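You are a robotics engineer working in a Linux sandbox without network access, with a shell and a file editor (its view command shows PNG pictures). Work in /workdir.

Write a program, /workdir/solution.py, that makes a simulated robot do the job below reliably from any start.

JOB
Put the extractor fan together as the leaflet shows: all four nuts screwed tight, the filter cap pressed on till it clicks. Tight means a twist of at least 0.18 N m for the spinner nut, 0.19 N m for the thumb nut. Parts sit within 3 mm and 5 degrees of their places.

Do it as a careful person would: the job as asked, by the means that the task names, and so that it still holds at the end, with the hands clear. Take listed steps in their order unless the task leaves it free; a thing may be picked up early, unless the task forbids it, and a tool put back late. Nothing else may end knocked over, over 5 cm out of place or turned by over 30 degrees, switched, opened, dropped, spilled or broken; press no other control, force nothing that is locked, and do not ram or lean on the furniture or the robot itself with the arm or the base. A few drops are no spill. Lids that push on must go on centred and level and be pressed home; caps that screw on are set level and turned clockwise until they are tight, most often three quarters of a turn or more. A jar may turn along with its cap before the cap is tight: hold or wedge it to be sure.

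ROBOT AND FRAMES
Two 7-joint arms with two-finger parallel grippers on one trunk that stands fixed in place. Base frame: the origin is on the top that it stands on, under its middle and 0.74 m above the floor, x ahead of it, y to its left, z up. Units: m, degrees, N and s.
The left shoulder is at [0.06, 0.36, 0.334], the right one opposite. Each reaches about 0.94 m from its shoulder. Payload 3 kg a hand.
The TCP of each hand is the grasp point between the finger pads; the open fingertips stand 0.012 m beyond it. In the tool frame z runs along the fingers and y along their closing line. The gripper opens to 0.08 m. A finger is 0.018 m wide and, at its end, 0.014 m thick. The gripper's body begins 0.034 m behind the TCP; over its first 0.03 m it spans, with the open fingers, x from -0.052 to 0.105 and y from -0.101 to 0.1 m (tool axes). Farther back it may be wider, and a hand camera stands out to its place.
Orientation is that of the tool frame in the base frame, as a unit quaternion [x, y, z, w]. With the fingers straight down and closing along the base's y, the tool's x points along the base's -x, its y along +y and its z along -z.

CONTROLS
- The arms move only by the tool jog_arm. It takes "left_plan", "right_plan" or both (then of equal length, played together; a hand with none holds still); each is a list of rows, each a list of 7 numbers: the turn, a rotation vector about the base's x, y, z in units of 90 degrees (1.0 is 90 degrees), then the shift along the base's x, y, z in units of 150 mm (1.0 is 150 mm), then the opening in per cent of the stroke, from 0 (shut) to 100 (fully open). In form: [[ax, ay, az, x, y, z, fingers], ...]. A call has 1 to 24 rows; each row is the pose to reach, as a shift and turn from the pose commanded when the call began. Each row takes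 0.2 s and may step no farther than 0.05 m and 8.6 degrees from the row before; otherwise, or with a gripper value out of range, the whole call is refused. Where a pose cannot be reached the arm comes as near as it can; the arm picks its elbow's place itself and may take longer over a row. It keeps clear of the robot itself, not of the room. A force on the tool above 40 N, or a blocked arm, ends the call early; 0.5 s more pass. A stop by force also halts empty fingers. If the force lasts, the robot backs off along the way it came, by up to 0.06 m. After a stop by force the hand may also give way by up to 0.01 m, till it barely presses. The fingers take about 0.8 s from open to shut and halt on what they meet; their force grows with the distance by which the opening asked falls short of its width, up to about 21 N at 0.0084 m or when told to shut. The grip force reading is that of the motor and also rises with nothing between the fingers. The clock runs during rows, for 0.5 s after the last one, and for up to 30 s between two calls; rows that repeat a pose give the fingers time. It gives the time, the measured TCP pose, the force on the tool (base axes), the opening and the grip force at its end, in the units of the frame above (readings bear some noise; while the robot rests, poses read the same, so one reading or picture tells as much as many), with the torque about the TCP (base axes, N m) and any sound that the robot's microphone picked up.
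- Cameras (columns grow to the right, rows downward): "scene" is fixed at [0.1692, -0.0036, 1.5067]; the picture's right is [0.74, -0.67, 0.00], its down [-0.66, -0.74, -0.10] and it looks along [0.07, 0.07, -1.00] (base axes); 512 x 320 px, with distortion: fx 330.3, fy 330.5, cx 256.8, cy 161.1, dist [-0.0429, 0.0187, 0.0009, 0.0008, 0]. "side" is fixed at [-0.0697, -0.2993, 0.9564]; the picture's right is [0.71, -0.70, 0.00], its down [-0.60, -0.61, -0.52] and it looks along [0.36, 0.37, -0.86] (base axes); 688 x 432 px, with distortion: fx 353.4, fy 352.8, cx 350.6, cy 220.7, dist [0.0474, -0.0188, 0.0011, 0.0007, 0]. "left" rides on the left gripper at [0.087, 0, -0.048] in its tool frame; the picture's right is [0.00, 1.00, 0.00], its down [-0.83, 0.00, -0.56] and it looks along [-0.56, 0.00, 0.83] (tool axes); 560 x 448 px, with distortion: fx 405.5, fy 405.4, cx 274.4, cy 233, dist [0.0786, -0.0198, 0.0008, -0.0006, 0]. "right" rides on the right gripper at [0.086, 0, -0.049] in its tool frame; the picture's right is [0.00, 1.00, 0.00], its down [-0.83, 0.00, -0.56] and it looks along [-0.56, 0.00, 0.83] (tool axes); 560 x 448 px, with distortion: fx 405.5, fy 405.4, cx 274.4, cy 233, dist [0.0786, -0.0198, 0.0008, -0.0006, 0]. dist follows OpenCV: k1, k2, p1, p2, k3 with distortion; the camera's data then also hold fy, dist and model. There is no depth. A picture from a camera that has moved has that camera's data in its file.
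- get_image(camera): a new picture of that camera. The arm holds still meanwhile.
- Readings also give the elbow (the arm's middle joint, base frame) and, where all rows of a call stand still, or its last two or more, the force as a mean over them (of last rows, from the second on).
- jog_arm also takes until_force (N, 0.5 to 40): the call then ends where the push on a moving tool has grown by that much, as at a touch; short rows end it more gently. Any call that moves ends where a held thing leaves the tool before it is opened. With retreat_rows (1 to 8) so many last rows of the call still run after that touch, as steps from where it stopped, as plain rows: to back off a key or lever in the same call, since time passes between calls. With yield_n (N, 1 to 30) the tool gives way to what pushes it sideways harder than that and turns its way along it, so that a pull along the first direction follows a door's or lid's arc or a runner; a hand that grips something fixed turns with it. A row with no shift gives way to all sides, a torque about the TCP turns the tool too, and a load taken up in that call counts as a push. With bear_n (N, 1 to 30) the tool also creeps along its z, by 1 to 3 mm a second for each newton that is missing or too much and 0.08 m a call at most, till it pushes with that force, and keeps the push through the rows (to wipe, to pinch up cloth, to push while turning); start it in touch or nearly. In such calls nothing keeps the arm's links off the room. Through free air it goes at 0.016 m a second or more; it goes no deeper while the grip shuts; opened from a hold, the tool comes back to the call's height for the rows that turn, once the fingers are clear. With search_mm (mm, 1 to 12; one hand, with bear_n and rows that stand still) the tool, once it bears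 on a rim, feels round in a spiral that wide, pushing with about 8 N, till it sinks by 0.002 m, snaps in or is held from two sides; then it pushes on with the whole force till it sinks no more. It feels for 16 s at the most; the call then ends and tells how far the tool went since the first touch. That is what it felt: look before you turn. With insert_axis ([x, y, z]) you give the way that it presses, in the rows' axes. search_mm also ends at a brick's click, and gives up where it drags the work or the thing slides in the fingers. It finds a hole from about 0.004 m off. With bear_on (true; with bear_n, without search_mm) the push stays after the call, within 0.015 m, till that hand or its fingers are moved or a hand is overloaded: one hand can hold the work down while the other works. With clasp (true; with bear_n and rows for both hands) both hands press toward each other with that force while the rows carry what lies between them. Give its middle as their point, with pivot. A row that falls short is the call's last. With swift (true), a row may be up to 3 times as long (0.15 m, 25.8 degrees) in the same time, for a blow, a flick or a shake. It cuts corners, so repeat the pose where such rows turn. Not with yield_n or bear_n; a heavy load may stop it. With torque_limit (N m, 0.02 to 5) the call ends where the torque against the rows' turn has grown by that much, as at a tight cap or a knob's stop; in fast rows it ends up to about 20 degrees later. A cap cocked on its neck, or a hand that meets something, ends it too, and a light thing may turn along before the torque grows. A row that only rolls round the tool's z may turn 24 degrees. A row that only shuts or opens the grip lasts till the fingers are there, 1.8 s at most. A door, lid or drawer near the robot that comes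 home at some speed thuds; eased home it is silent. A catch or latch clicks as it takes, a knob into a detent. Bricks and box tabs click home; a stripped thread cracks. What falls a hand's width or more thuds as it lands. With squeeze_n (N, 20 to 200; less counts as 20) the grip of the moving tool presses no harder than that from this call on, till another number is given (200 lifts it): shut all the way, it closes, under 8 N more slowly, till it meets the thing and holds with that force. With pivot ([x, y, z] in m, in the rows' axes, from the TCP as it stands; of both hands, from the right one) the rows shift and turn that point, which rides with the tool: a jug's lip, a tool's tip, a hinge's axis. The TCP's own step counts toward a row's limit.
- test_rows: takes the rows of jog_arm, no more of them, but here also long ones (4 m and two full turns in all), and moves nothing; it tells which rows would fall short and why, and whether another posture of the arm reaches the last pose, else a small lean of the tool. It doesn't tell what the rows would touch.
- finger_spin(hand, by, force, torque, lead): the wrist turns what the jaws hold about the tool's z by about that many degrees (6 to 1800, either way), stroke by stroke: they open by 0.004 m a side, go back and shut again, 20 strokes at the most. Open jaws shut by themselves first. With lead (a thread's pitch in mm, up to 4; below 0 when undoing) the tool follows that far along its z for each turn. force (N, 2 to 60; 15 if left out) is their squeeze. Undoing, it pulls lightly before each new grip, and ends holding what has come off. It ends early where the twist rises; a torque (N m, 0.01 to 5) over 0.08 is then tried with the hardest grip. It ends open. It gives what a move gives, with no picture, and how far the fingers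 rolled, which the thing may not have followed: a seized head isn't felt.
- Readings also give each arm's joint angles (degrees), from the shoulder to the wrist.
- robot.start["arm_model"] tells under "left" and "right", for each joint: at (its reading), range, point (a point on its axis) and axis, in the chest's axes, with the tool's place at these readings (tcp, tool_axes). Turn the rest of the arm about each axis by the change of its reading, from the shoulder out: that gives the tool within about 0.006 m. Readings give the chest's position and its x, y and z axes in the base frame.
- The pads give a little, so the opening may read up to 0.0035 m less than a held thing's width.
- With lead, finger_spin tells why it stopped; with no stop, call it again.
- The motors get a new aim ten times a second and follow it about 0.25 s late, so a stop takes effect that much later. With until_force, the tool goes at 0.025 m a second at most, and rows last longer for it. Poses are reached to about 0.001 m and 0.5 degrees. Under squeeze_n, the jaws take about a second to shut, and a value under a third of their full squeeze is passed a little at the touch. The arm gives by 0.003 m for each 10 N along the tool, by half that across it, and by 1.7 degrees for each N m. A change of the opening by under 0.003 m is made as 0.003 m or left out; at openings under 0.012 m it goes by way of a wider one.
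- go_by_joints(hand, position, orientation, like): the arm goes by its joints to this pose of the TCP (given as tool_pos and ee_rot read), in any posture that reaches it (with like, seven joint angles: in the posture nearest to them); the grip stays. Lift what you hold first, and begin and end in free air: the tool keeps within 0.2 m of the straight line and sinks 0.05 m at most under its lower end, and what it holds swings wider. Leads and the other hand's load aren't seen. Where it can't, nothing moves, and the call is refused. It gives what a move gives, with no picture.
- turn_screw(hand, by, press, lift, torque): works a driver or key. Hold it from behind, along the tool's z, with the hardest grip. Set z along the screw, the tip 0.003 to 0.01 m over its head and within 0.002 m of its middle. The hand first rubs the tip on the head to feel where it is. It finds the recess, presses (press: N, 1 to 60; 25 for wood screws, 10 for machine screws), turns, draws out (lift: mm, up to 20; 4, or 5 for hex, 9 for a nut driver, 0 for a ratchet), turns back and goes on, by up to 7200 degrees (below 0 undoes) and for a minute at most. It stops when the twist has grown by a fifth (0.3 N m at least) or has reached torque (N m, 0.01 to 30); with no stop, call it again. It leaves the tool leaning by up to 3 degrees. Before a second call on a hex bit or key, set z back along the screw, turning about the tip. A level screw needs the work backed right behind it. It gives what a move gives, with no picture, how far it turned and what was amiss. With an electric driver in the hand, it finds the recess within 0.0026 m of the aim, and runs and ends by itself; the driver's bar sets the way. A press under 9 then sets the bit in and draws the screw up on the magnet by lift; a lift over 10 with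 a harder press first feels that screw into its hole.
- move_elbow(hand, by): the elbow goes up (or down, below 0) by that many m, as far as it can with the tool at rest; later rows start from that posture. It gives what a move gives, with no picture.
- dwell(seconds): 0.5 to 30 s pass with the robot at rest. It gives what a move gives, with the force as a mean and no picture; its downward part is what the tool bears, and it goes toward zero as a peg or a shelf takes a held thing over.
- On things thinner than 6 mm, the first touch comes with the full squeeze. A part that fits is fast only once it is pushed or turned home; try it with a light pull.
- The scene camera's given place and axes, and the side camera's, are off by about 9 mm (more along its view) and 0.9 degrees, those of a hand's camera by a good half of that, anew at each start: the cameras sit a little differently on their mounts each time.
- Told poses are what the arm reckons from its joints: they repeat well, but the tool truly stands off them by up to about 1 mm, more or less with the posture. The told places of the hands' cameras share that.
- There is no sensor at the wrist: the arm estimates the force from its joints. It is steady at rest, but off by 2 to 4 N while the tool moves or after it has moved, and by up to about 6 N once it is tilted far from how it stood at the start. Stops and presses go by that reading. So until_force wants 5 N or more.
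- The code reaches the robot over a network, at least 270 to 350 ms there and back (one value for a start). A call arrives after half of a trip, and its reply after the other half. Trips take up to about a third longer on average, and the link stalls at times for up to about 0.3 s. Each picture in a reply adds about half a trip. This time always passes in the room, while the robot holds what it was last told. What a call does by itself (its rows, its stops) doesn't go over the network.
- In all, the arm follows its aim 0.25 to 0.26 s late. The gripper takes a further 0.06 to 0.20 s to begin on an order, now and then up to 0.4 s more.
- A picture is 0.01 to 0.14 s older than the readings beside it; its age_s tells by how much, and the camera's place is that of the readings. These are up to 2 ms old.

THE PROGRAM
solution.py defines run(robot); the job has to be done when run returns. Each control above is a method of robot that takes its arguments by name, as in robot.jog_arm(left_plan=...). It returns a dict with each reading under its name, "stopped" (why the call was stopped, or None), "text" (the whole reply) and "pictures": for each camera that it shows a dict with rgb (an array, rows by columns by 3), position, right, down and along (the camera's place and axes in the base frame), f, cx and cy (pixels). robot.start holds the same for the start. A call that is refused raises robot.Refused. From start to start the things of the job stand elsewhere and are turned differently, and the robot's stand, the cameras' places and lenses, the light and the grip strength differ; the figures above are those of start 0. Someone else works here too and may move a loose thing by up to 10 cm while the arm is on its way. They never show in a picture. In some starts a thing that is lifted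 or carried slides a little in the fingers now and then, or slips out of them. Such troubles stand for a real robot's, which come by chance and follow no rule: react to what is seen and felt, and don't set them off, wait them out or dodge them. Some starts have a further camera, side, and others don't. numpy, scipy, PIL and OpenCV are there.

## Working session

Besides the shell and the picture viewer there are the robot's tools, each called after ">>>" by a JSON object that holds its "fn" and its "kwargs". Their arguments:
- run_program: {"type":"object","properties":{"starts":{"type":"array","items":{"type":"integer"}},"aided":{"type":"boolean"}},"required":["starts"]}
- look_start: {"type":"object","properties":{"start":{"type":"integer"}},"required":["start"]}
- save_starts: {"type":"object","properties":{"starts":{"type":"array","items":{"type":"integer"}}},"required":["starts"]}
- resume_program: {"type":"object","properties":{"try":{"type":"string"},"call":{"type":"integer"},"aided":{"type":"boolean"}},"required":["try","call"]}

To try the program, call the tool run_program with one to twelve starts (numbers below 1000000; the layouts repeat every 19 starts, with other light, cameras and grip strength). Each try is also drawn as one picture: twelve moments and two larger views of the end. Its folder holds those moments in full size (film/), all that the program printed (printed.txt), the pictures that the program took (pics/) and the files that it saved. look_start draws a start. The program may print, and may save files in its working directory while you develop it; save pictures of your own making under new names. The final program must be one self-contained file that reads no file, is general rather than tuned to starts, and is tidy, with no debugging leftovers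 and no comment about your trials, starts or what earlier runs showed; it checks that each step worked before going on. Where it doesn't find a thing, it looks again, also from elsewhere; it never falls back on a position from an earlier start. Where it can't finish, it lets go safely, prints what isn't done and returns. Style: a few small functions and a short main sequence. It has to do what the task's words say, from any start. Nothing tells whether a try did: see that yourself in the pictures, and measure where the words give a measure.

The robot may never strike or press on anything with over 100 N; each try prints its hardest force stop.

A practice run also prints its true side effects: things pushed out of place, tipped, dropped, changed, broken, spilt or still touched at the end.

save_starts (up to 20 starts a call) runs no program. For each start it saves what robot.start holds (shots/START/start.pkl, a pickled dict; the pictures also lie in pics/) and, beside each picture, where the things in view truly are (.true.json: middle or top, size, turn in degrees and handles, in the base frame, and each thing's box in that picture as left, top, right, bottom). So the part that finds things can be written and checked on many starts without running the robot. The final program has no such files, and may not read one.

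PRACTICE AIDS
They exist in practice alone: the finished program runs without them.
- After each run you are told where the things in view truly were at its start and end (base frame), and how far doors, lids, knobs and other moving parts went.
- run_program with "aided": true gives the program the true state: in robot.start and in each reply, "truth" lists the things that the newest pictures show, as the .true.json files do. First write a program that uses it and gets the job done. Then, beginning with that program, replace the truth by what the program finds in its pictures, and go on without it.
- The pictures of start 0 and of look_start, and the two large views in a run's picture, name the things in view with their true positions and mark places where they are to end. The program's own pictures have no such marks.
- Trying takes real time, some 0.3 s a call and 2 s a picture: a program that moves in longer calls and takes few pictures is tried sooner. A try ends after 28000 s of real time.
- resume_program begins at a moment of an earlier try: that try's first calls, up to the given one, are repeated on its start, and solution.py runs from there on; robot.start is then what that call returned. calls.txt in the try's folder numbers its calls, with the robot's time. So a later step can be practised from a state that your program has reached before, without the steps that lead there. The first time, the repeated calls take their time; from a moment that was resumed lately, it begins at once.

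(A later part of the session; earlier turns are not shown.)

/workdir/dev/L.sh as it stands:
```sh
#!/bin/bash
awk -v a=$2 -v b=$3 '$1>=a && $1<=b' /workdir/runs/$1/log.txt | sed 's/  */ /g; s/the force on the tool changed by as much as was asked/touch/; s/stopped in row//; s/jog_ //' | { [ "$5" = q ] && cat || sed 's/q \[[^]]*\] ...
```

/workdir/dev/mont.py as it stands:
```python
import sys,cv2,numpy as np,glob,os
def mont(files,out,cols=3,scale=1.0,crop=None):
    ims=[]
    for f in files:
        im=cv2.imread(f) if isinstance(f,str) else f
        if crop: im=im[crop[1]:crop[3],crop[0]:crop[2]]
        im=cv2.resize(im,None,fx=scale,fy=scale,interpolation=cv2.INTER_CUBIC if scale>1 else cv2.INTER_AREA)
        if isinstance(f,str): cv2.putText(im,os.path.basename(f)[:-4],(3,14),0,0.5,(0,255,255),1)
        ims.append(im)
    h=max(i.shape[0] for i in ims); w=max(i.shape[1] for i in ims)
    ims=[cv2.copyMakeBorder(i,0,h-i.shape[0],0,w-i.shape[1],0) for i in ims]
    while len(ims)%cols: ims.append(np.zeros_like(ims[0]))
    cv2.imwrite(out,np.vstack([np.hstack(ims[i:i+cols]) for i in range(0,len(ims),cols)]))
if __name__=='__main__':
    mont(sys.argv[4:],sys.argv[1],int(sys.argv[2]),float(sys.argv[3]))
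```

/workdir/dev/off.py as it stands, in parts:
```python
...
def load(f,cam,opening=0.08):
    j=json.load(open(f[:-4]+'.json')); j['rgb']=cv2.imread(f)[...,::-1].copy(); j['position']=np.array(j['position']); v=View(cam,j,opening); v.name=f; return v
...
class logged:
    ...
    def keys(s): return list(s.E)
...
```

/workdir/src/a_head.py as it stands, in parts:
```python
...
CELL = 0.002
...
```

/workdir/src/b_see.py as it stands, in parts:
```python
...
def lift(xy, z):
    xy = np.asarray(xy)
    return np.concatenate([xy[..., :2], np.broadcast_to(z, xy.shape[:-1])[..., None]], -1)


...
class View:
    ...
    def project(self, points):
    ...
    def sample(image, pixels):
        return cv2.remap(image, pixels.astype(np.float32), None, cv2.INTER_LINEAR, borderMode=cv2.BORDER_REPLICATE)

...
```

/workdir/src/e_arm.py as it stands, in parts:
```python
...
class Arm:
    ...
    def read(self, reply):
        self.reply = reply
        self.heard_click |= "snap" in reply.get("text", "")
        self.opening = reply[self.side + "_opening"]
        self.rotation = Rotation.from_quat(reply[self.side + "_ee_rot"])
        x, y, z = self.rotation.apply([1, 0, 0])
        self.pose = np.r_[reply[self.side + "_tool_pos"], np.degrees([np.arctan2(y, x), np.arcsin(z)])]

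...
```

```bash
cd /workdir; grep -n 'SURVEY' runs/023_start66/log.txt | cut -c1-400; bash dev/L.sh 023_start66 90 110 220 q
```

```text
33:  53  122.0 SURVEY [('housing', [0.288, 0.33]), ('grille', [0.3, 0.657]), ('filter', [0.327, -0.19]), ('impeller', [0.174, 0.107]), ('sleeve', [0.437, 0.286]), ('cap', [0.471, 0.581]), ('thumb nut', [0.306, 0.04]), ('sleeve', [0.438, 0.186]), ('thumb nut', [0.308, 0.123]), ('sleeve', [0.396, 0.122]), ('thumb nut', [0.435, -0.007]), ('spinner nut', [0.463, 0.113])] wall 0.792 [array([ 0.0042,  0
52:  79  202.2 SURVEY [('housing', [0.288, 0.33]), ('grille', [0.3, 0.658]), ('filter', [0.39, -0.145]), ('impeller', [0.173, 0.107]), ('sleeve', [0.437, 0.286]), ('cap', [0.471, 0.581]), ('thumb nut', [0.305, 0.04]), ('sleeve', [0.437, 0.187]), ('thumb nut', [0.307, 0.123]), ('sleeve', [0.396, 0.122]), ('thumb nut', [0.435, -0.007]), ('spinner nut', [0.463, 0.113])] wall 0.792 [array([ 0.0042,  0
 90 250.7 PLAN filter ('right', array([ 0.341, 61.631, 0.021, 48.369, 0. ]))
 91 254.5 . r [ 0.2214 -0.0593 0.0417] w 0.0483 F [0.3, -0.2, -0.2] q [ 44 13 11 163 -27 5 -28] 
 92 258.2 r {'until_force': 8} [ 0.2224 -0.0593 0.022 ] w 0.0483 F [0.8, 0.2, -0.9] q [ 52 17 2 162 -33 1 -24] [' 13 (right hand): touch']
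 93 259.6 . r [ 0.2223 -0.0593 0.0218] w 0.0675 F [0.5, 0.3, -0.5] q [ 52 17 2 162 -33 1 -24] 
 94 260.9 . r [ 0.2225 -0.0592 0.0913] w 0.0675 F [1.3, 0.3, -0.1] q [ 28 0 34 166 3 14 -50] 
 95 262.8 . r go_b [ 0.2222 -0.0592 0.0915] w 0.0675 F [1.6, 0.3, 0.0] q [ 28 -1 34 166 2 14 -50] 
 96 262.8 PLAN thumb nut ('right', array([ 0.515, 43.271, 0.016, 26.729, 0. ]))
 97 267.0 . r [ 0.4356 -0.0071 0.1161] w 0.0435 F [0.5, 0.7, 0.3] q [ 24 17 18 134 -10 30 -20] 
 98 267.0 LOC thumb nut [ 0.435 -0.0076 -0. ] sup 0.52 n 115 err [ 1. -0.6] dz 0.0 tilt 0
 99 268.8 . r [ 0.4345 -0.0073 0.0564] w 0.0435 F [0.1, 0.9, 0.7] q [ 27 25 14 133 -16 23 -15] 
 100 268.8 LOC thumb nut [ 0.435 -0.0072 -0. ] sup 0.42 n 156 err [ 1. -0.2] dz -0.0 tilt 0
 101 270.5 . r [ 0.4354 -0.0076 0.035 ] w 0.0435 F [0.2, -0.6, 0.9] q [ 28 29 13 132 -17 21 -15] 
 102 273.7 r {'until_force': 8} [ 0.4346 -0.0074 0.0157] w 0.0435 F [0.8, -0.1, 1.0] q [ 29 32 12 131 -18 19 -14] 
 103 275.7 . r [ 0.4347 -0.0074 0.0167] w 0.0249 F [0.5, 0.0, 1.4] q [ 29 31 11 131 -19 19 -13] 
 104 277.1 . r [ 0.4351 -0.0074 0.0406] w 0.0249 F [0.6, 0.3, -1.5] q [ 28 28 13 132 -17 22 -14] 
 105 277.1 PLAN thumb nut ('right', array([ 0.522, 52.472, 0.016, 47.528, 0. ]))
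 106 279.9 . r [0.3777 0.0537 0.0368] w 0.0246 F [1.2, -0.2, 0.3] q [ 30 30 19 130 -25 23 -30] 
 107 282.8 r {'until_force': 8} [0.3781 0.0541 0.0241] w 0.0246 F [0.2, 0.3, 0.8] q [ 31 32 18 130 -26 22 -29] [' 11 (right hand): touch']
 108 282.8 PLAN thumb nut ('right', array([ 0.63 , 23.39 , 0.016, 36.61 , 0. ]))
 109 287.6 r [ 0.6304 -0.1065 0.0395] w 0.0243 F [-0.3, 0.9, 0.1] q [ 13 40 11 109 -13 33 -28] [' 18 (right hand): the force on the tool passed its limit at 40 N (the readings are from after the stop)']
 109 287.6 MISHAP the right arm did not get through:  18 (right hand): the force on the tool passed its limit at 40 N (the readings are from after the stop); the commanded pose is now the measured one
 110 288.8 r [ 0.6211 -0.1074 0.044 ] w 0.0243 F [1.0, -0.5, -1.2] q [ 12 39 12 109 -12 37 -30] [' 2 (right hand): the force on the tool passed its limit at 40 N (the readings are from after the stop)']
 110 288.8 MISHAP the right arm did not get through:  2 (right hand): the force on the tool passed its limit at 40 N (the readings are from after the stop); the commanded pose is now the measured one
```

View /workdir/runs/023_start66/film.png

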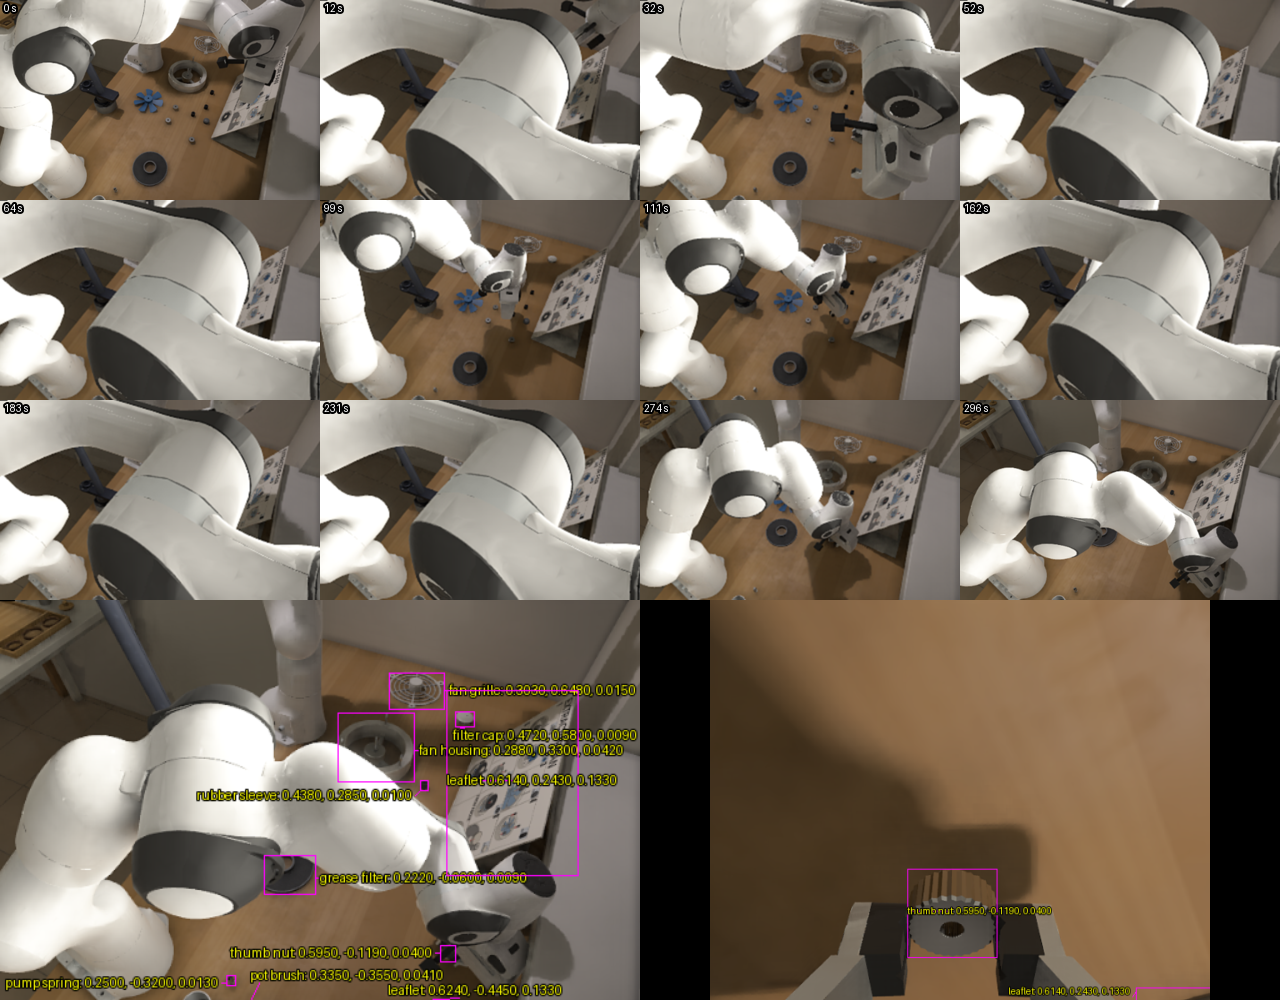

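```bash
cd /workdir; bash dev/L.sh 023_start66 114 117 120; for s in 61 62 65 69 70; do echo == $s; grep -E 'MISHAP|SURVEY|LOC|PLAN|INDUCED|INSPECT|SETUP' runs/023_start$s/log.txt | awk '/SETUP/{f=1} f' | sed 's/wall.*//; s/  */ /g' | awk '/no sleeve|not get at/{c++} c<2' | tail -16 | cut -c1-260; done
cat > /tmp/q.py <<'EOF'
exec(open('/workdir/dev/off.py').read())
ims=[]
for s in ('023_start66','023_start61','023_start62','023_start65','021_start57','021_start53'):
    V=logged('runs/'+s); K=V.keys(); views=[V[k] for k in K[:9]]
    G=np.moveaxis(np.mgrid[0.4:0.9:CELL,-0.5:0.9:CELL],0,-1)
    for v in (views[1],views[7]):
        px=v.project(lift(G,0)); im=v.sample(np.ascontiguousarray(v.shot['rgb'][...,::-1]),px)*v.sample(v.clear,px)[...,None]
        for x in (0.7,0.74,0.8): im[round((x-0.4)/CELL),::4]=(0,255,255)
        ims.append(im[::-1,::-1])
mont(ims,'tmp/a.png',2,1)
EOF
python3 /tmp/q.py
```

```text
 114 293.8 r [ 0.604 -0.1148 0.0524] w 0.0243 F [-1.7, 0.6, -3.1]  [' 2 (right hand): the force on the tool passed its l
 114 293.8 MISHAP the right arm did not get through:  2 (right hand): the force on the tool passed its limit at 40 N (th
 115 295.0 r [ 0.6 -0.1159 0.0547] w 0.0243 F [-1.1, 0.3, -1.0]  [' 2 (right hand): the force on the tool passed its lim
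 115 295.0 MISHAP the right arm did not get through:  2 (right hand): the force on the tool passed its limit at 40 N (th
 115 295.0 MISHAP too many mishaps in one step
 116 296.1 r [ 0.5975 -0.1171 0.0561] w 0.0243 F [1.3, 0.6, -0.1]  [' 2 (right hand): the force on the tool passed its l
 116 296.1 MISHAP the right arm did not get through:  2 (right hand): the force on the tool passed its limit at 40 N (th
 116 296.1 END real 413 cpu 104

== 61
 216 462.4 PLAN sleeve ('right', array([ 0.718, 69.259, 0.019, 50.741, 0. ]))
 219 473.0 LOC sleeve [0.312 0.3128 5.7505] sup 0.87 n 121 err [-1. -0.2] dz -0.0 tilt 0
 221 474.7 LOC sleeve [0.3118 0.3129 5.7505] sup 0.85 n 174 err [-1.2 -0.1] dz -0.0 tilt 0
 225 482.4 PLAN sleeve None
 225 482.4 MISHAP the hand does not get at the fan
 227 483.7 PLAN sleeve ('right', array([ 0.718, 69.444, 0.019, 50.556, 0. ]))
 251 528.2 SURVEY [('housing', [0.373, 0.053]), ('grille', [0.235, 0.654]), ('filter', [0.179, -0.195]), ('cap', [0.522, 0.614]), ('sleeve', [0.404, 0.496]), ('sleeve', [0.313, 0.311])] 
 252 528.2 PLAN sleeve ('left', array([ 0.509, -50.841, 0.065, -39.159, 0. ]))
 255 552.0 LOC housing [0.3743 0.0519 0.6054] sup 0.64 n 453 err [ 1.3 -1.1] dz 0.5 tilt 0 yaw -0.3
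 256 552.0 LOC housing [0.3742 0.0519 0.6046] sup 0.49 n 505 err [ 1.2 -1.1] dz 0.5 tilt 0 yaw -0.4
 256 552.0 INSPECT sleeve None 0.03 err [ -64.6 -138.8] dz -0.0 tilt 0
 258 559.6 PLAN sleeve ('right', array([ 0.717, 69.31 , 0.019, 50.69 , 0. ]))
 259 559.6 PLAN sleeve ('right', array([ 0.717, 69.31 , 0.019, 50.69 , 0. ]))
 262 570.1 LOC sleeve [0.3117 0.3109 0. ] sup 0.85 n 123 err [-1.3 -0.1] dz 0.0 tilt 0
 264 572.0 LOC sleeve [ 0.3112 0.3109 -0. ] sup 0.84 n 175 err [-1.8 -0.1] dz -0.0 tilt 0
 268 580.0 PLAN sleeve None
== 62
 208 457.9 MISHAP the sleeve slipped out of the fingers
 228 492.8 SURVEY [('housing', [0.359, 0.017]), ('grille', [0.312, 0.666]), ('filter', [0.18, -0.042]), ('sleeve', [0.425, 0.32]), ('sleeve', [0.28, 0.165]), ('cap', [0.522, 0.588])] 
 229 492.8 PLAN sleeve ('right', array([ 0.474, 62.124, 0.065, 47.876, 0. ]))
 232 526.6 LOC housing [ 0.359 0.0176 -1.5343] sup 0.76 n 694 err [1. 0.6] dz 0.5 tilt 0 yaw 0.1
 233 526.6 LOC housing [ 0.3591 0.0176 -1.5337] sup 0.63 n 749 err [1.1 0.6] dz 0.5 tilt 0 yaw 0.1
 233 526.6 INSPECT sleeve None 0.04 err [ 2.3 -106.3] dz -46.0 tilt 0
 233 526.6 PLAN sleeve None
 233 526.6 PLAN sleeve None
 233 526.6 MISHAP no sleeve is in sight and in reach
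 253 567.6 SURVEY [('housing', [0.359, 0.017]), ('grille', [0.312, 0.666]), ('filter', [0.18, -0.042]), ('sleeve', [0.28, 0.165]), ('sleeve', [0.425, 0.32]), ('cap', [0.522, 0.589])] 
 254 567.6 PLAN sleeve ('right', array([ 0.474, 62.11 , 0.065, 47.89 , 0. ]))
 257 605.8 LOC housing [ 0.359 0.0175 -1.5345] sup 0.71 n 679 err [1. 0.5] dz 0.5 tilt 0 yaw 0.1
 258 605.8 LOC housing [ 0.359 0.0175 -1.5337] sup 0.61 n 733 err [1. 0.5] dz 0.5 tilt 0 yaw 0.1
 258 605.8 INSPECT sleeve None 0.06 err [ 2.2 -106.3] dz -46.0 tilt 0
 258 605.8 PLAN sleeve None
 258 605.8 PLAN sleeve None
== 65
 219 546.9 MISHAP the sleeve slipped out of the fingers
 238 583.5 SURVEY [('housing', [0.395, -0.064]), ('grille', [0.114, 0.647]), ('filter', [0.187, -0.116]), ('cap', [0.384, 0.637]), ('sleeve', [0.475, 0.096]), ('sleeve', [0.471, 0.142])] 
 239 583.5 PLAN sleeve ('left', array([ 0.542, -61.048, 0.065, -58.952, 0. ]))
 242 618.3 LOC housing [ 0.3948 -0.0653 -0.4404] sup 0.66 n 617 err [-0.2 -1.3] dz 0.5 tilt 0 yaw -0.2
 243 618.3 LOC housing [ 0.3948 -0.0653 -0.4403] sup 0.53 n 670 err [-0.2 -1.3] dz 0.5 tilt 0 yaw -0.2
 243 618.3 INSPECT sleeve None 0.03 err [-152.5 -13.5] dz -0.0 tilt 0
 243 618.3 PLAN sleeve None
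 243 618.3 PLAN sleeve None
 243 618.3 MISHAP no sleeve is in sight and in reach
 263 657.4 SURVEY [('housing', [0.395, -0.064]), ('grille', [0.114, 0.646]), ('filter', [0.187, -0.116]), ('cap', [0.384, 0.636]), ('sleeve', [0.475, 0.096]), ('sleeve', [0.471, 0.142])] 
 264 657.4 PLAN sleeve ('left', array([ 0.542, -61.048, 0.065, -58.952, 0. ]))
 267 691.4 LOC housing [ 0.3948 -0.0654 -0.441 ] sup 0.67 n 621 err [-0.2 -1.4] dz 0.5 tilt 0 yaw -0.3
 268 691.4 LOC housing [ 0.3948 -0.0654 -0.4401] sup 0.55 n 672 err [-0.2 -1.4] dz 0.5 tilt 0 yaw -0.2
 268 691.4 INSPECT sleeve None 0.03 err [-152.4 -13.6] dz -0.0 tilt 0
 268 691.4 PLAN sleeve None
 268 691.4 PLAN sleeve None
== 69
 206 473.1 PLAN sleeve ('left', array([ 0.423, 10.498, 0.019, -50.498, 0. ]))
 207 473.1 PLAN sleeve ('left', array([ 0.423, 10.498, 0.019, -50.498, 0. ]))
 209 481.7 LOC sleeve [0.4762 0.4378 0. ] sup 0.84 n 114 err [0.2 0.8] dz 0.0 tilt 0
 211 483.8 LOC sleeve [ 0.476 0.4376 -0. ] sup 0.85 n 159 err [0. 0.6] dz -0.0 tilt 0
 218 491.8 PLAN sleeve ('left', array([ 0.549, -57.907, 0.065, -152.093, 0. ]))
 221 502.9 LOC housing [ 0.4321 -0.1384 -1.4452] sup 0.66 n 453 err [-0.9 0.6] dz 0.5 tilt 0 yaw 0.2
 226 513.0 LOC housing [ 0.4323 -0.1384 -1.4453] sup 0.76 n 505 err [-0.7 0.6] dz 0.5 tilt 0 yaw 0.2
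 226 513.0 INSPECT sleeve -0.1 0.82 err [ 0.2 -0.3] dz -0.0 tilt 0
 226 513.0 PLAN sleeve None
 226 513.0 MISHAP no sleeve is in sight and in reach
 246 552.9 SURVEY [('housing', [0.434, -0.139]), ('grille', [0.233, 0.609]), ('filter', [0.181, -0.097]), ('sleeve', [0.34, 0.017]), ('cap', [0.456, 0.635])] 
 247 552.9 PLAN sleeve ('right', array([ 0.522, 31.727, 0.065, 28.273, 0. ]))
 250 577.0 LOC housing [ 0.4336 -0.1382 -1.4459] sup 0.60 n 474 err [0.6 0.8] dz 0.5 tilt 0 yaw 0.2
 251 577.0 LOC housing [ 0.4336 -0.1382 -1.4457] sup 0.52 n 524 err [0.6 0.8] dz 0.5 tilt 0 yaw 0.2
 251 577.0 INSPECT sleeve None 0.02 err [ 59.7 141. ] dz -0.0 tilt 0
 251 577.0 PLAN sleeve None
== 70
 199 454.3 PLAN sleeve ('left', array([ 0.269, -11.143, 0.022, -48.857, 45. ]))
 205 470.5 PLAN sleeve ('right', array([ 0.718, 68.44 , 0.019, 41.56 , 0. ]))
 208 481.4 LOC sleeve [0.3242 0.3095 4.5383] sup 0.87 n 120 err [0.2 0.5] dz -0.0 tilt 0
 210 483.1 LOC sleeve [0.3239 0.3096 4.5383] sup 0.85 n 169 err [-0.1 0.6] dz -0.0 tilt 0
 215 491.0 PLAN sleeve ('right', array([ 0.503, 59.065, 0.065, 110.935, 0. ]))
 217 496.2 LOC housing [ 0.3623 -0.0047 -2.0978] sup 0.58 n 784 err [0.3 1.3] dz 0.5 tilt 0 yaw -0.2
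 225 518.7 LOC housing [ 0.3633 -0.0032 -2.1078] sup 0.62 n 853 err [0.3 0.8] dz 0.5 tilt 0 yaw 0.2
 225 518.7 INSPECT sleeve -0.6 0.67 err [0.3 1.6] dz -0.0 tilt 0
 225 518.7 PLAN sleeve None
 225 518.7 MISHAP no sleeve is in sight and in reach
 245 555.1 SURVEY [('housing', [0.363, -0.004]), ('grille', [0.155, 0.589]), ('filter', [0.15, -0.225]), ('sleeve', [0.486, 0.189]), ('cap', [0.459, 0.318])] 
 246 555.1 PLAN sleeve ('right', array([ 0.529, 42.218, 0.065, 17.782, 0. ]))
 249 587.0 LOC housing [ 0.3637 -0.0028 -2.1083] sup 0.57 n 796 err [0.7 1.2] dz 0.5 tilt 0 yaw 0.2
 250 587.0 LOC housing [ 0.3637 -0.0028 -2.1081] sup 0.47 n 850 err [0.7 1.2] dz 0.5 tilt 0 yaw 0.2
 250 587.0 INSPECT sleeve None 0.06 err [131.6 -76. ] dz -0.0 tilt 0
 250 587.0 PLAN sleeve None
```

View /workdir/tmp/a.png

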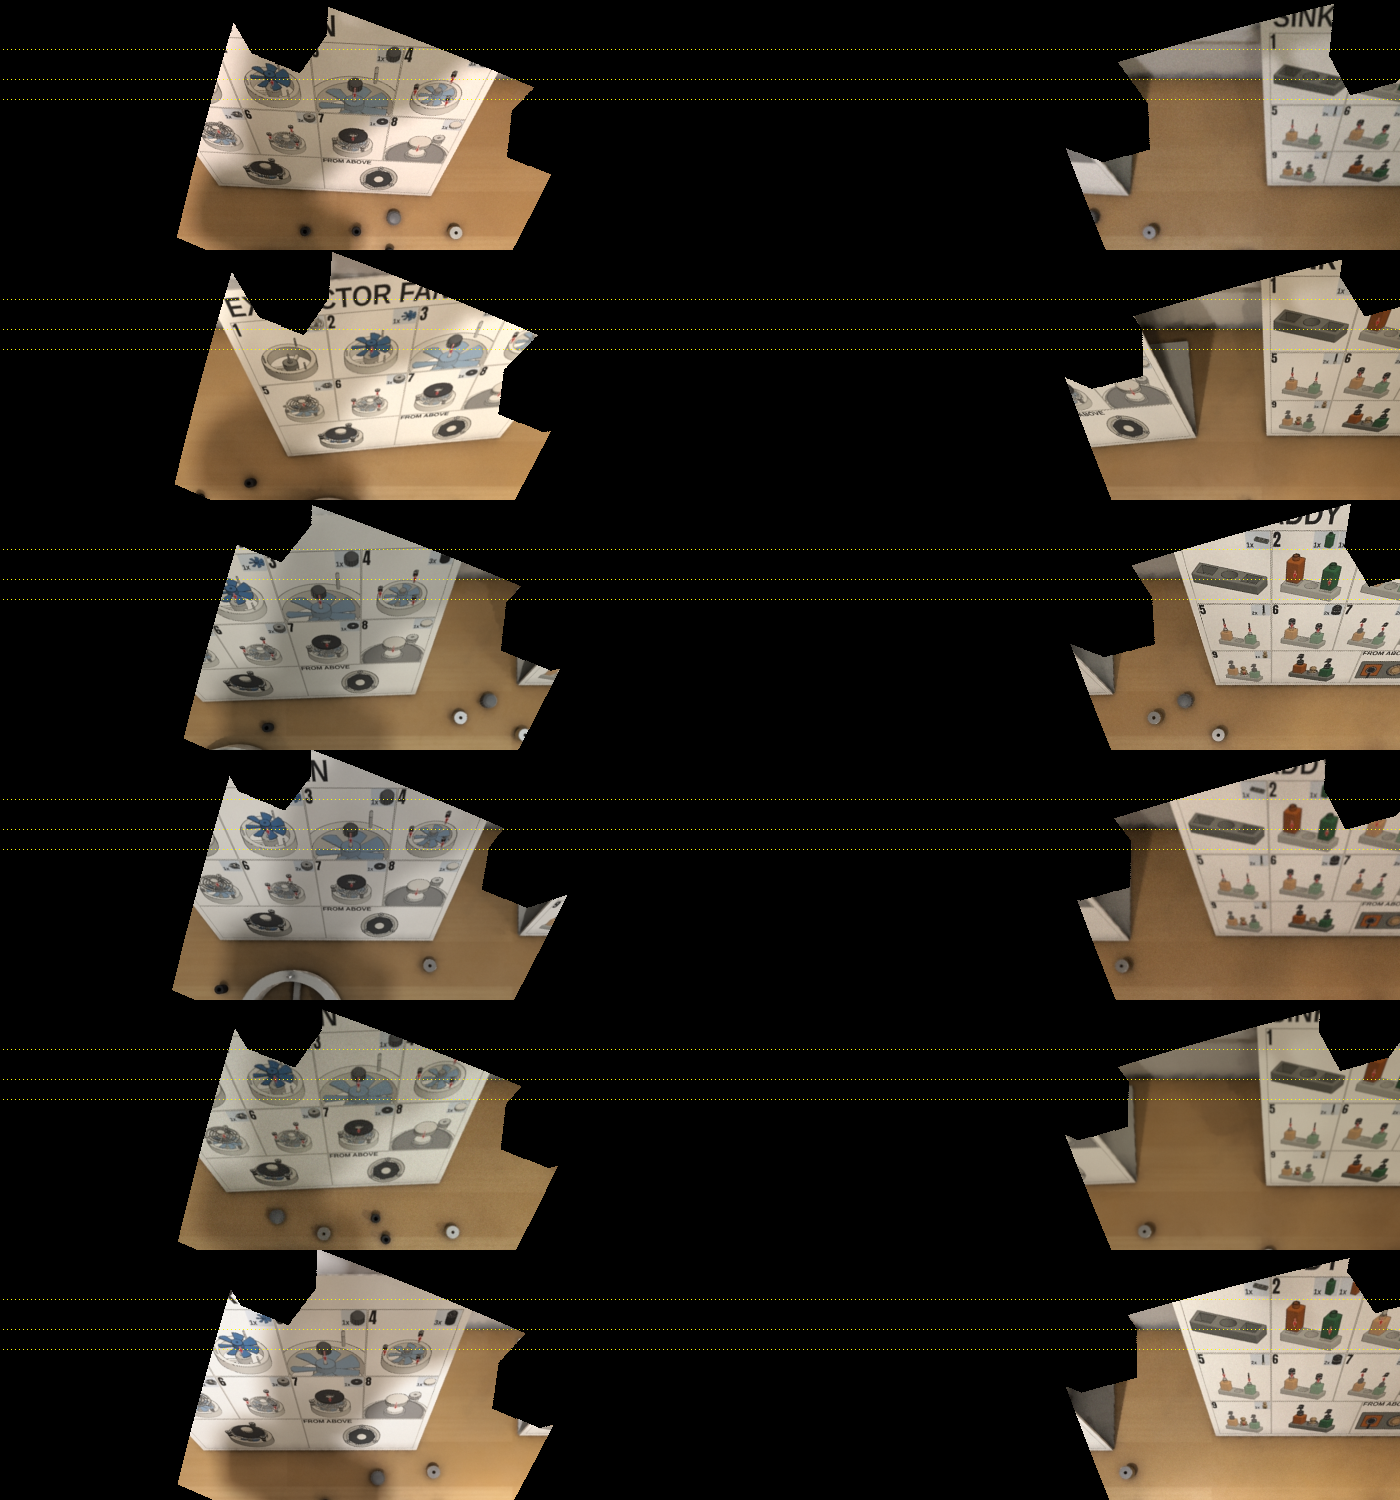

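```bash
cd /workdir; ls runs/023_start66 runs/023_start66/film; ls runs/023_start66/pics | head -8; bash dev/L.sh 023_start66 109 116 150 q | grep -v MISH; python3 dev/mont.py tmp/a.png 2 1.3 runs/023_start66/pics/000_s*.png $(ls runs/023_start66/film/*.png | tail -3)
```

```text
runs/023_start66:
calls.txt
film
film.png
log.txt
pics
printed.txt
solution.py
views.pkl

runs/023_start66/film:
00_0s.png
01_12s.png
02_32s.png
03_52s.png
04_64s.png
05_99s.png
06_111s.png
07_162s.png
08_183s.png
09_231s.png
10_274s.png
11_296s.png
000_left.json
000_left.png
000_right.json
000_right.png
000_scene.json
000_scene.png
000_side.json
000_side.png
 109 287.6 r [ 0.6304 -0.1065 0.0395] w 0.0243 F [-0.3, 0.9, 0.1] q [ 13 40 11 109 -13 33 -28] [' 18 (right hand): the force on the tool passed its li
 110 288.8 r [ 0.6211 -0.1074 0.044 ] w 0.0243 F [1.0, -0.5, -1.2] q [ 12 39 12 109 -12 37 -30] [' 2 (right hand): the force on the tool passed its li
 111 290.4 r [ 0.6081 -0.1096 0.0507] w 0.0243 F [-2.7, 1.9, -3.9] q [ 12 38 12 108 -10 42 -30] [' 2 (right hand): the force on the tool passed its li
 112 291.5 r [ 0.6077 -0.1117 0.051 ] w 0.0243 F [0.3, -0.1, -0.4] q [ 12 38 12 108 -10 44 -30] [' 2 (right hand): the force on the tool passed its li
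 113 292.7 r [ 0.6062 -0.1131 0.0516] w 0.0243 F [-2.0, -0.2, -3.0] q [ 13 38 12 109 -11 43 -30] [' 2 (right hand): the force on the tool passed its l
 114 293.8 r [ 0.604 -0.1148 0.0524] w 0.0243 F [-1.7, 0.6, -3.1] q [ 13 37 12 109 -12 43 -29] [' 2 (right hand): the force on the tool passed its lim
 115 295.0 r [ 0.6 -0.1159 0.0547] w 0.0243 F [-1.1, 0.3, -1.0] q [ 13 37 12 109 -11 45 -29] [' 2 (right hand): the force on the tool passed its limit
 116 296.1 r [ 0.5975 -0.1171 0.0561] w 0.0243 F [1.3, 0.6, -0.1] q [ 13 36 12 109 -12 45 -29] [' 2 (right hand): the force on the tool passed its lim
 116 296.1 END real 413 cpu 104
```

View /workdir/tmp/a.png

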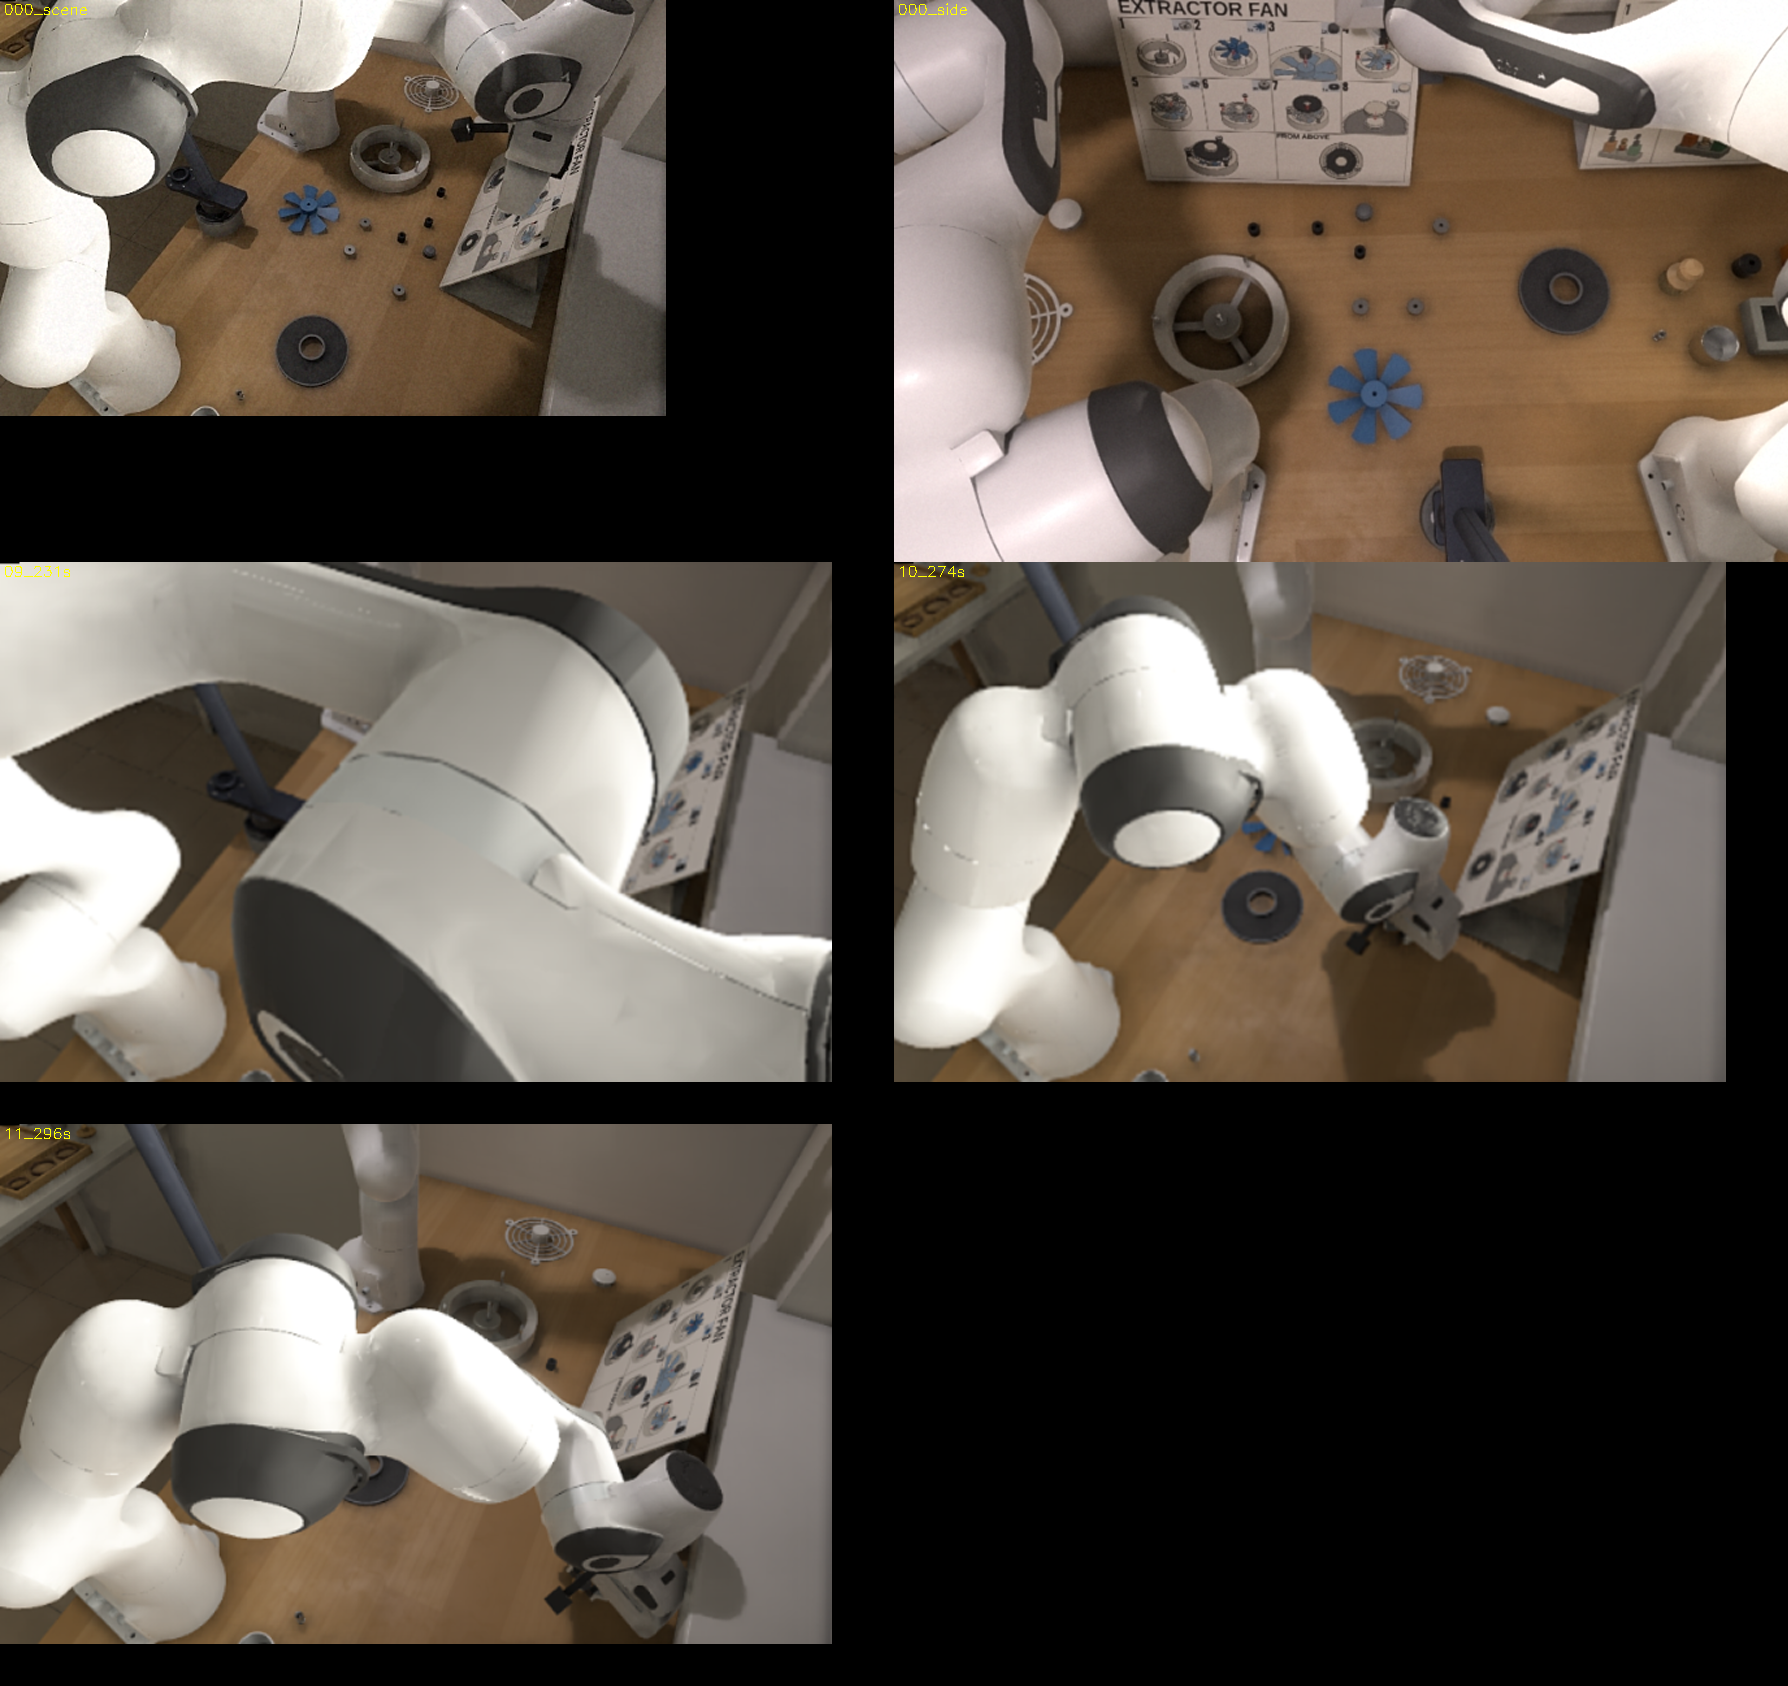

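```bash
cd /workdir; cat > /tmp/q.py <<'EOF'
import json,numpy as np
j=json.load(open('runs/023_start66/pics/000_scene.json'))
for u,v in ((605/1.3,140/1.3),(540/1.3,415/1.3)):
    d=np.array(j['right'])*(u-j['cx'])/j['f']*1.02+np.array(j['down'])*(v-j['cy'])/j['f']*1.02+j['along']
    for z in (0.12,0.16,0.2): print(z,(np.array(j['position'])+d*(z-j['position'][2])/d[2]).round(3))
EOF
python3 /tmp/q.py; bash dev/L.sh 023_start61 190 232 250 q | grep -v SURVEY; grep -B6 -A3 -n 'no way' runs/023_start62/log.txt runs/023_start62/calls.txt | head; 
```

```text
0.12 [0.744 0.475 0.12 ]
0.16 [0.73  0.423 0.16 ]
0.2 [0.716 0.371 0.2  ]
0.12 [ 0.704 -0.192  0.12 ]
0.16 [ 0.692 -0.207  0.16 ]
0.2 [ 0.68  -0.223  0.2  ]
 190 397.1 . r [ 0.5229 -0.2366 0.4198] w 0.08 F [2.4, 1.3, 0.0] q [ 25 2 -10 100 0 102 0] 
 192 400.4 . r [ 0.4195 -0.3903 0.4801] w 0.08 F [2.7, -0.4, -0.5] q [ 21 -14 -23 109 -3 118 5] 
 194 400.4 PLAN sleeve ('left', array([ 0.509, -50.868, 0.065, -39.132, 0. ]))
 195 426.9 . l [0.4542 0.1154 0.1362] w 0.08 F [0.9, 0.8, 0.6] q [ 37 9 -4 139 -6 40 -23] 
 196 429.1 . l [ 0.3812 -0.0341 0.1371] w 0.08 F [1.4, 0.3, 1.8] q [ 47 12 4 136 -1 32 -38] 
 197 429.1 LOC housing [0.3741 0.0517 0.6063] sup 0.63 n 451 err [ 1.1 -1.3] dz 0.5 tilt 0 yaw -0.3
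 198 429.1 LOC housing [0.374 0.0517 0.605 ] sup 0.49 n 503 err [ 1. -1.3] dz 0.5 tilt 0 yaw -0.3
 198 429.1 INSPECT sleeve None 0.03 err [ -64.8 -139. ] dz -0.0 tilt 0
 199 429.1 PLAN sleeve ('left', array([ 0.223, 15.735, 0.022, -15.735, 25. ]))
 200 429.1 PLAN sleeve ('left', array([ 0.223, 15.735, 0.022, -15.735, 25. ]))
 201 437.5 . l [0.275 0.4204 0.1219] w 0.0349 F [0.9, -1.0, -0.9] q [ 12 -18 -28 171 -18 51 1] 
 202 437.5 LOC sleeve [0.2745 0.4203 0. ] sup 0.82 n 107 err [ 1.5 -0.7] dz 0.0 tilt 0
 203 439.2 . l [0.2745 0.4202 0.0625] w 0.0349 F [1.0, 0.6, 0.5] q [ 16 0 -29 170 -10 35 -4] 
 204 439.2 LOC sleeve [0.2747 0.4204 0. ] sup 0.84 n 148 err [ 1.7 -0.6] dz 0.0 tilt 0
 205 440.8 . l [0.2744 0.421 0.0416] w 0.0349 F [-1.3, 0.1, 0.2] q [ 16 6 -28 170 -5 29 -8] 
 206 444.1 l {'until_force': 8} [0.275 0.4197 0.022 ] w 0.0349 F [0.6, -0.9, 1.5] q [ 14 12 -24 168 2 25 -11] 
 207 445.5 . l [0.2749 0.4197 0.022 ] w 0.0154 F [0.6, -0.9, 1.5] q [ 14 12 -24 168 2 25 -11] 
 208 447.0 . l [0.2744 0.4208 0.0468] w 0.015 F [0.2, -0.3, -0.1] q [ 16 4 -28 170 -6 31 -7] 
 209 447.0 PLAN sleeve ('left', array([ 0.258, -10.701, 0.022, -19.299, 25. ]))
 210 450.3 . l [0.3149 0.3116 0.0426] w 0.015 F [0.5, -0.7, 1.6] q [ 28 8 -14 164 -9 32 -8] 
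 211 454.2 l {'until_force': 8} [0.3147 0.3114 0.0215] w 0.015 F [-0.2, 0.3, 1.5] q [ 28 14 -13 162 -8 29 -8] [' 14 (left hand): touch']
 212 455.5 . l [0.3143 0.3123 0.0214] w 0.0352 F [-0.5, -0.1, 1.5] q [ 28 14 -13 162 -8 29 -8] 
 213 456.7 . l [0.3133 0.3121 0.0912] w 0.0352 F [0.0, -0.7, -1.4] q [ 28 -4 -14 165 -12 43 -6] 
 214 460.4 . l [0.3755 0.4873 0.4802] w 0.0352 F [-0.9, -0.4, -0.9] q [ 8 -18 -26 112 -3 118 8] 
 215 462.4 . l go_b [0.3753 0.4869 0.4802] w 0.0352 F [0.5, 0.3, 0.5] q [-20 -16 -1 112 0 118 0] 
 216 462.4 PLAN sleeve ('right', array([ 0.718, 69.259, 0.019, 50.741, 0. ]))
 217 469.1 . r [ 0.5132 -0.051 0.1595] w 0.0349 F [0.7, 0.1, 0.5] q [ 40 21 -4 115 -6 58 -21] 
 218 473.0 . r [0.3142 0.3111 0.1184] w 0.0349 F [1.1, 0.2, 0.5] q [ 58 46 15 84 -14 52 -44] 
 219 473.0 LOC sleeve [0.312 0.3128 5.7505] sup 0.87 n 121 err [-1. -0.2] dz -0.0 tilt 0
 220 474.7 . r [0.3122 0.3133 0.0599] w 0.0349 F [0.1, 0.7, 0.9] q [ 58 51 14 83 -15 47 -42] 
 221 474.7 LOC sleeve [0.3118 0.3129 5.7505] sup 0.85 n 174 err [-1.2 -0.1] dz -0.0 tilt 0
 222 476.3 . r [0.3125 0.313 0.0387] w 0.0349 F [-0.1, -0.4, 1.3] q [ 59 54 14 82 -15 46 -43] 
 223 479.5 r {'until_force': 8} [0.3111 0.3131 0.0188] w 0.0349 F [0.9, 0.6, 0.9] q [ 59 56 13 81 -16 45 -42] 
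 224 481.0 . r [0.3109 0.313 0.0188] w 0.0154 F [1.3, -0.6, 0.0] q [ 59 56 13 81 -16 44 -42] 
 225 482.4 . r [0.3117 0.3125 0.0438] w 0.0154 F [1.1, -0.6, -0.2] q [ 58 53 14 82 -15 46 -42] 
 225 482.4 PLAN sleeve None
 225 482.4 MISHAP the hand does not get at the fan
 226 483.7 . r [0.3117 0.3126 0.094 ] w 0.0154 F [-0.5, 1.5, -1.0] q [ 58 48 15 84 -15 50 -42] 
 227 483.7 PLAN sleeve ('right', array([ 0.718, 69.444, 0.019, 50.556, 0. ]))
 228 486.4 . r [0.3118 0.3129 0.0382] w 0.0154 F [-0.1, 1.9, 1.5] q [ 58 54 14 82 -16 46 -42] 
 229 489.9 r {'until_force': 8} [0.3123 0.3122 0.0181] w 0.0154 F [0.1, -0.3, 1.6] q [ 59 56 14 81 -16 45 -42] 
 230 491.1 . r [0.3122 0.312 0.0169] w 0.0352 F [0.9, 0.5, 1.6] q [ 59 56 14 81 -16 45 -42] 
 231 493.1 . r [0.3117 0.3125 0.0872] w 0.0352 F [-0.8, -0.4, 0.0] q [ 57 49 15 84 -15 50 -42] 
 232 498.8 . r [ 0.512 -0.1879 0.4179] w 0.0352 F [1.8, 1.2, -0.5] q [ 28 0 -5 103 -5 98 -15] 
```

```bash
cd /workdir; grep -n -i 'refus\|no way' runs/023_start6[12]/calls.txt | head -5; for s in 61 62; do awk '{n=$1} NR>1 && n-p>1 && $0!~/PLAN|LOC|SURVEY|HELD/ && last!~/zzz/ {if (last ~ /\[/ && last !~ /0\.4[0-9]+ *\]|0\.135|0\.134/) print last "\n" $0 "\n"} {p=n; last=$0}' runs/023_start$s/log.txt | cut -c1-170 | head -20; done; tail -5 runs/023_start62/calls.txt | cut -c1-200; grep -c go_by runs/023_start62/calls.txt;  grep -c go_b runs/023_start62/log.txt
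```

```text
 360  788.9   . r jog_  [0.3082 0.3094 0.0863] w 0.0352 F [-0.7, 1.5, 0.7] q [ 49  50  26  85 -25  51 -37] 
 362  794.8   . r jog_  [ 0.5099 -0.1887  0.4174] w 0.0352 F [0.6, 0.1, -0.4] q [ 15   0   8 104  -5  98 -15] 

376 973.0 s jog_arm
377 973.4 s get_image
378 974.3 s get_image
379 980.6 s jog_arm
380 985.2 s go_by_joints
6
6
```

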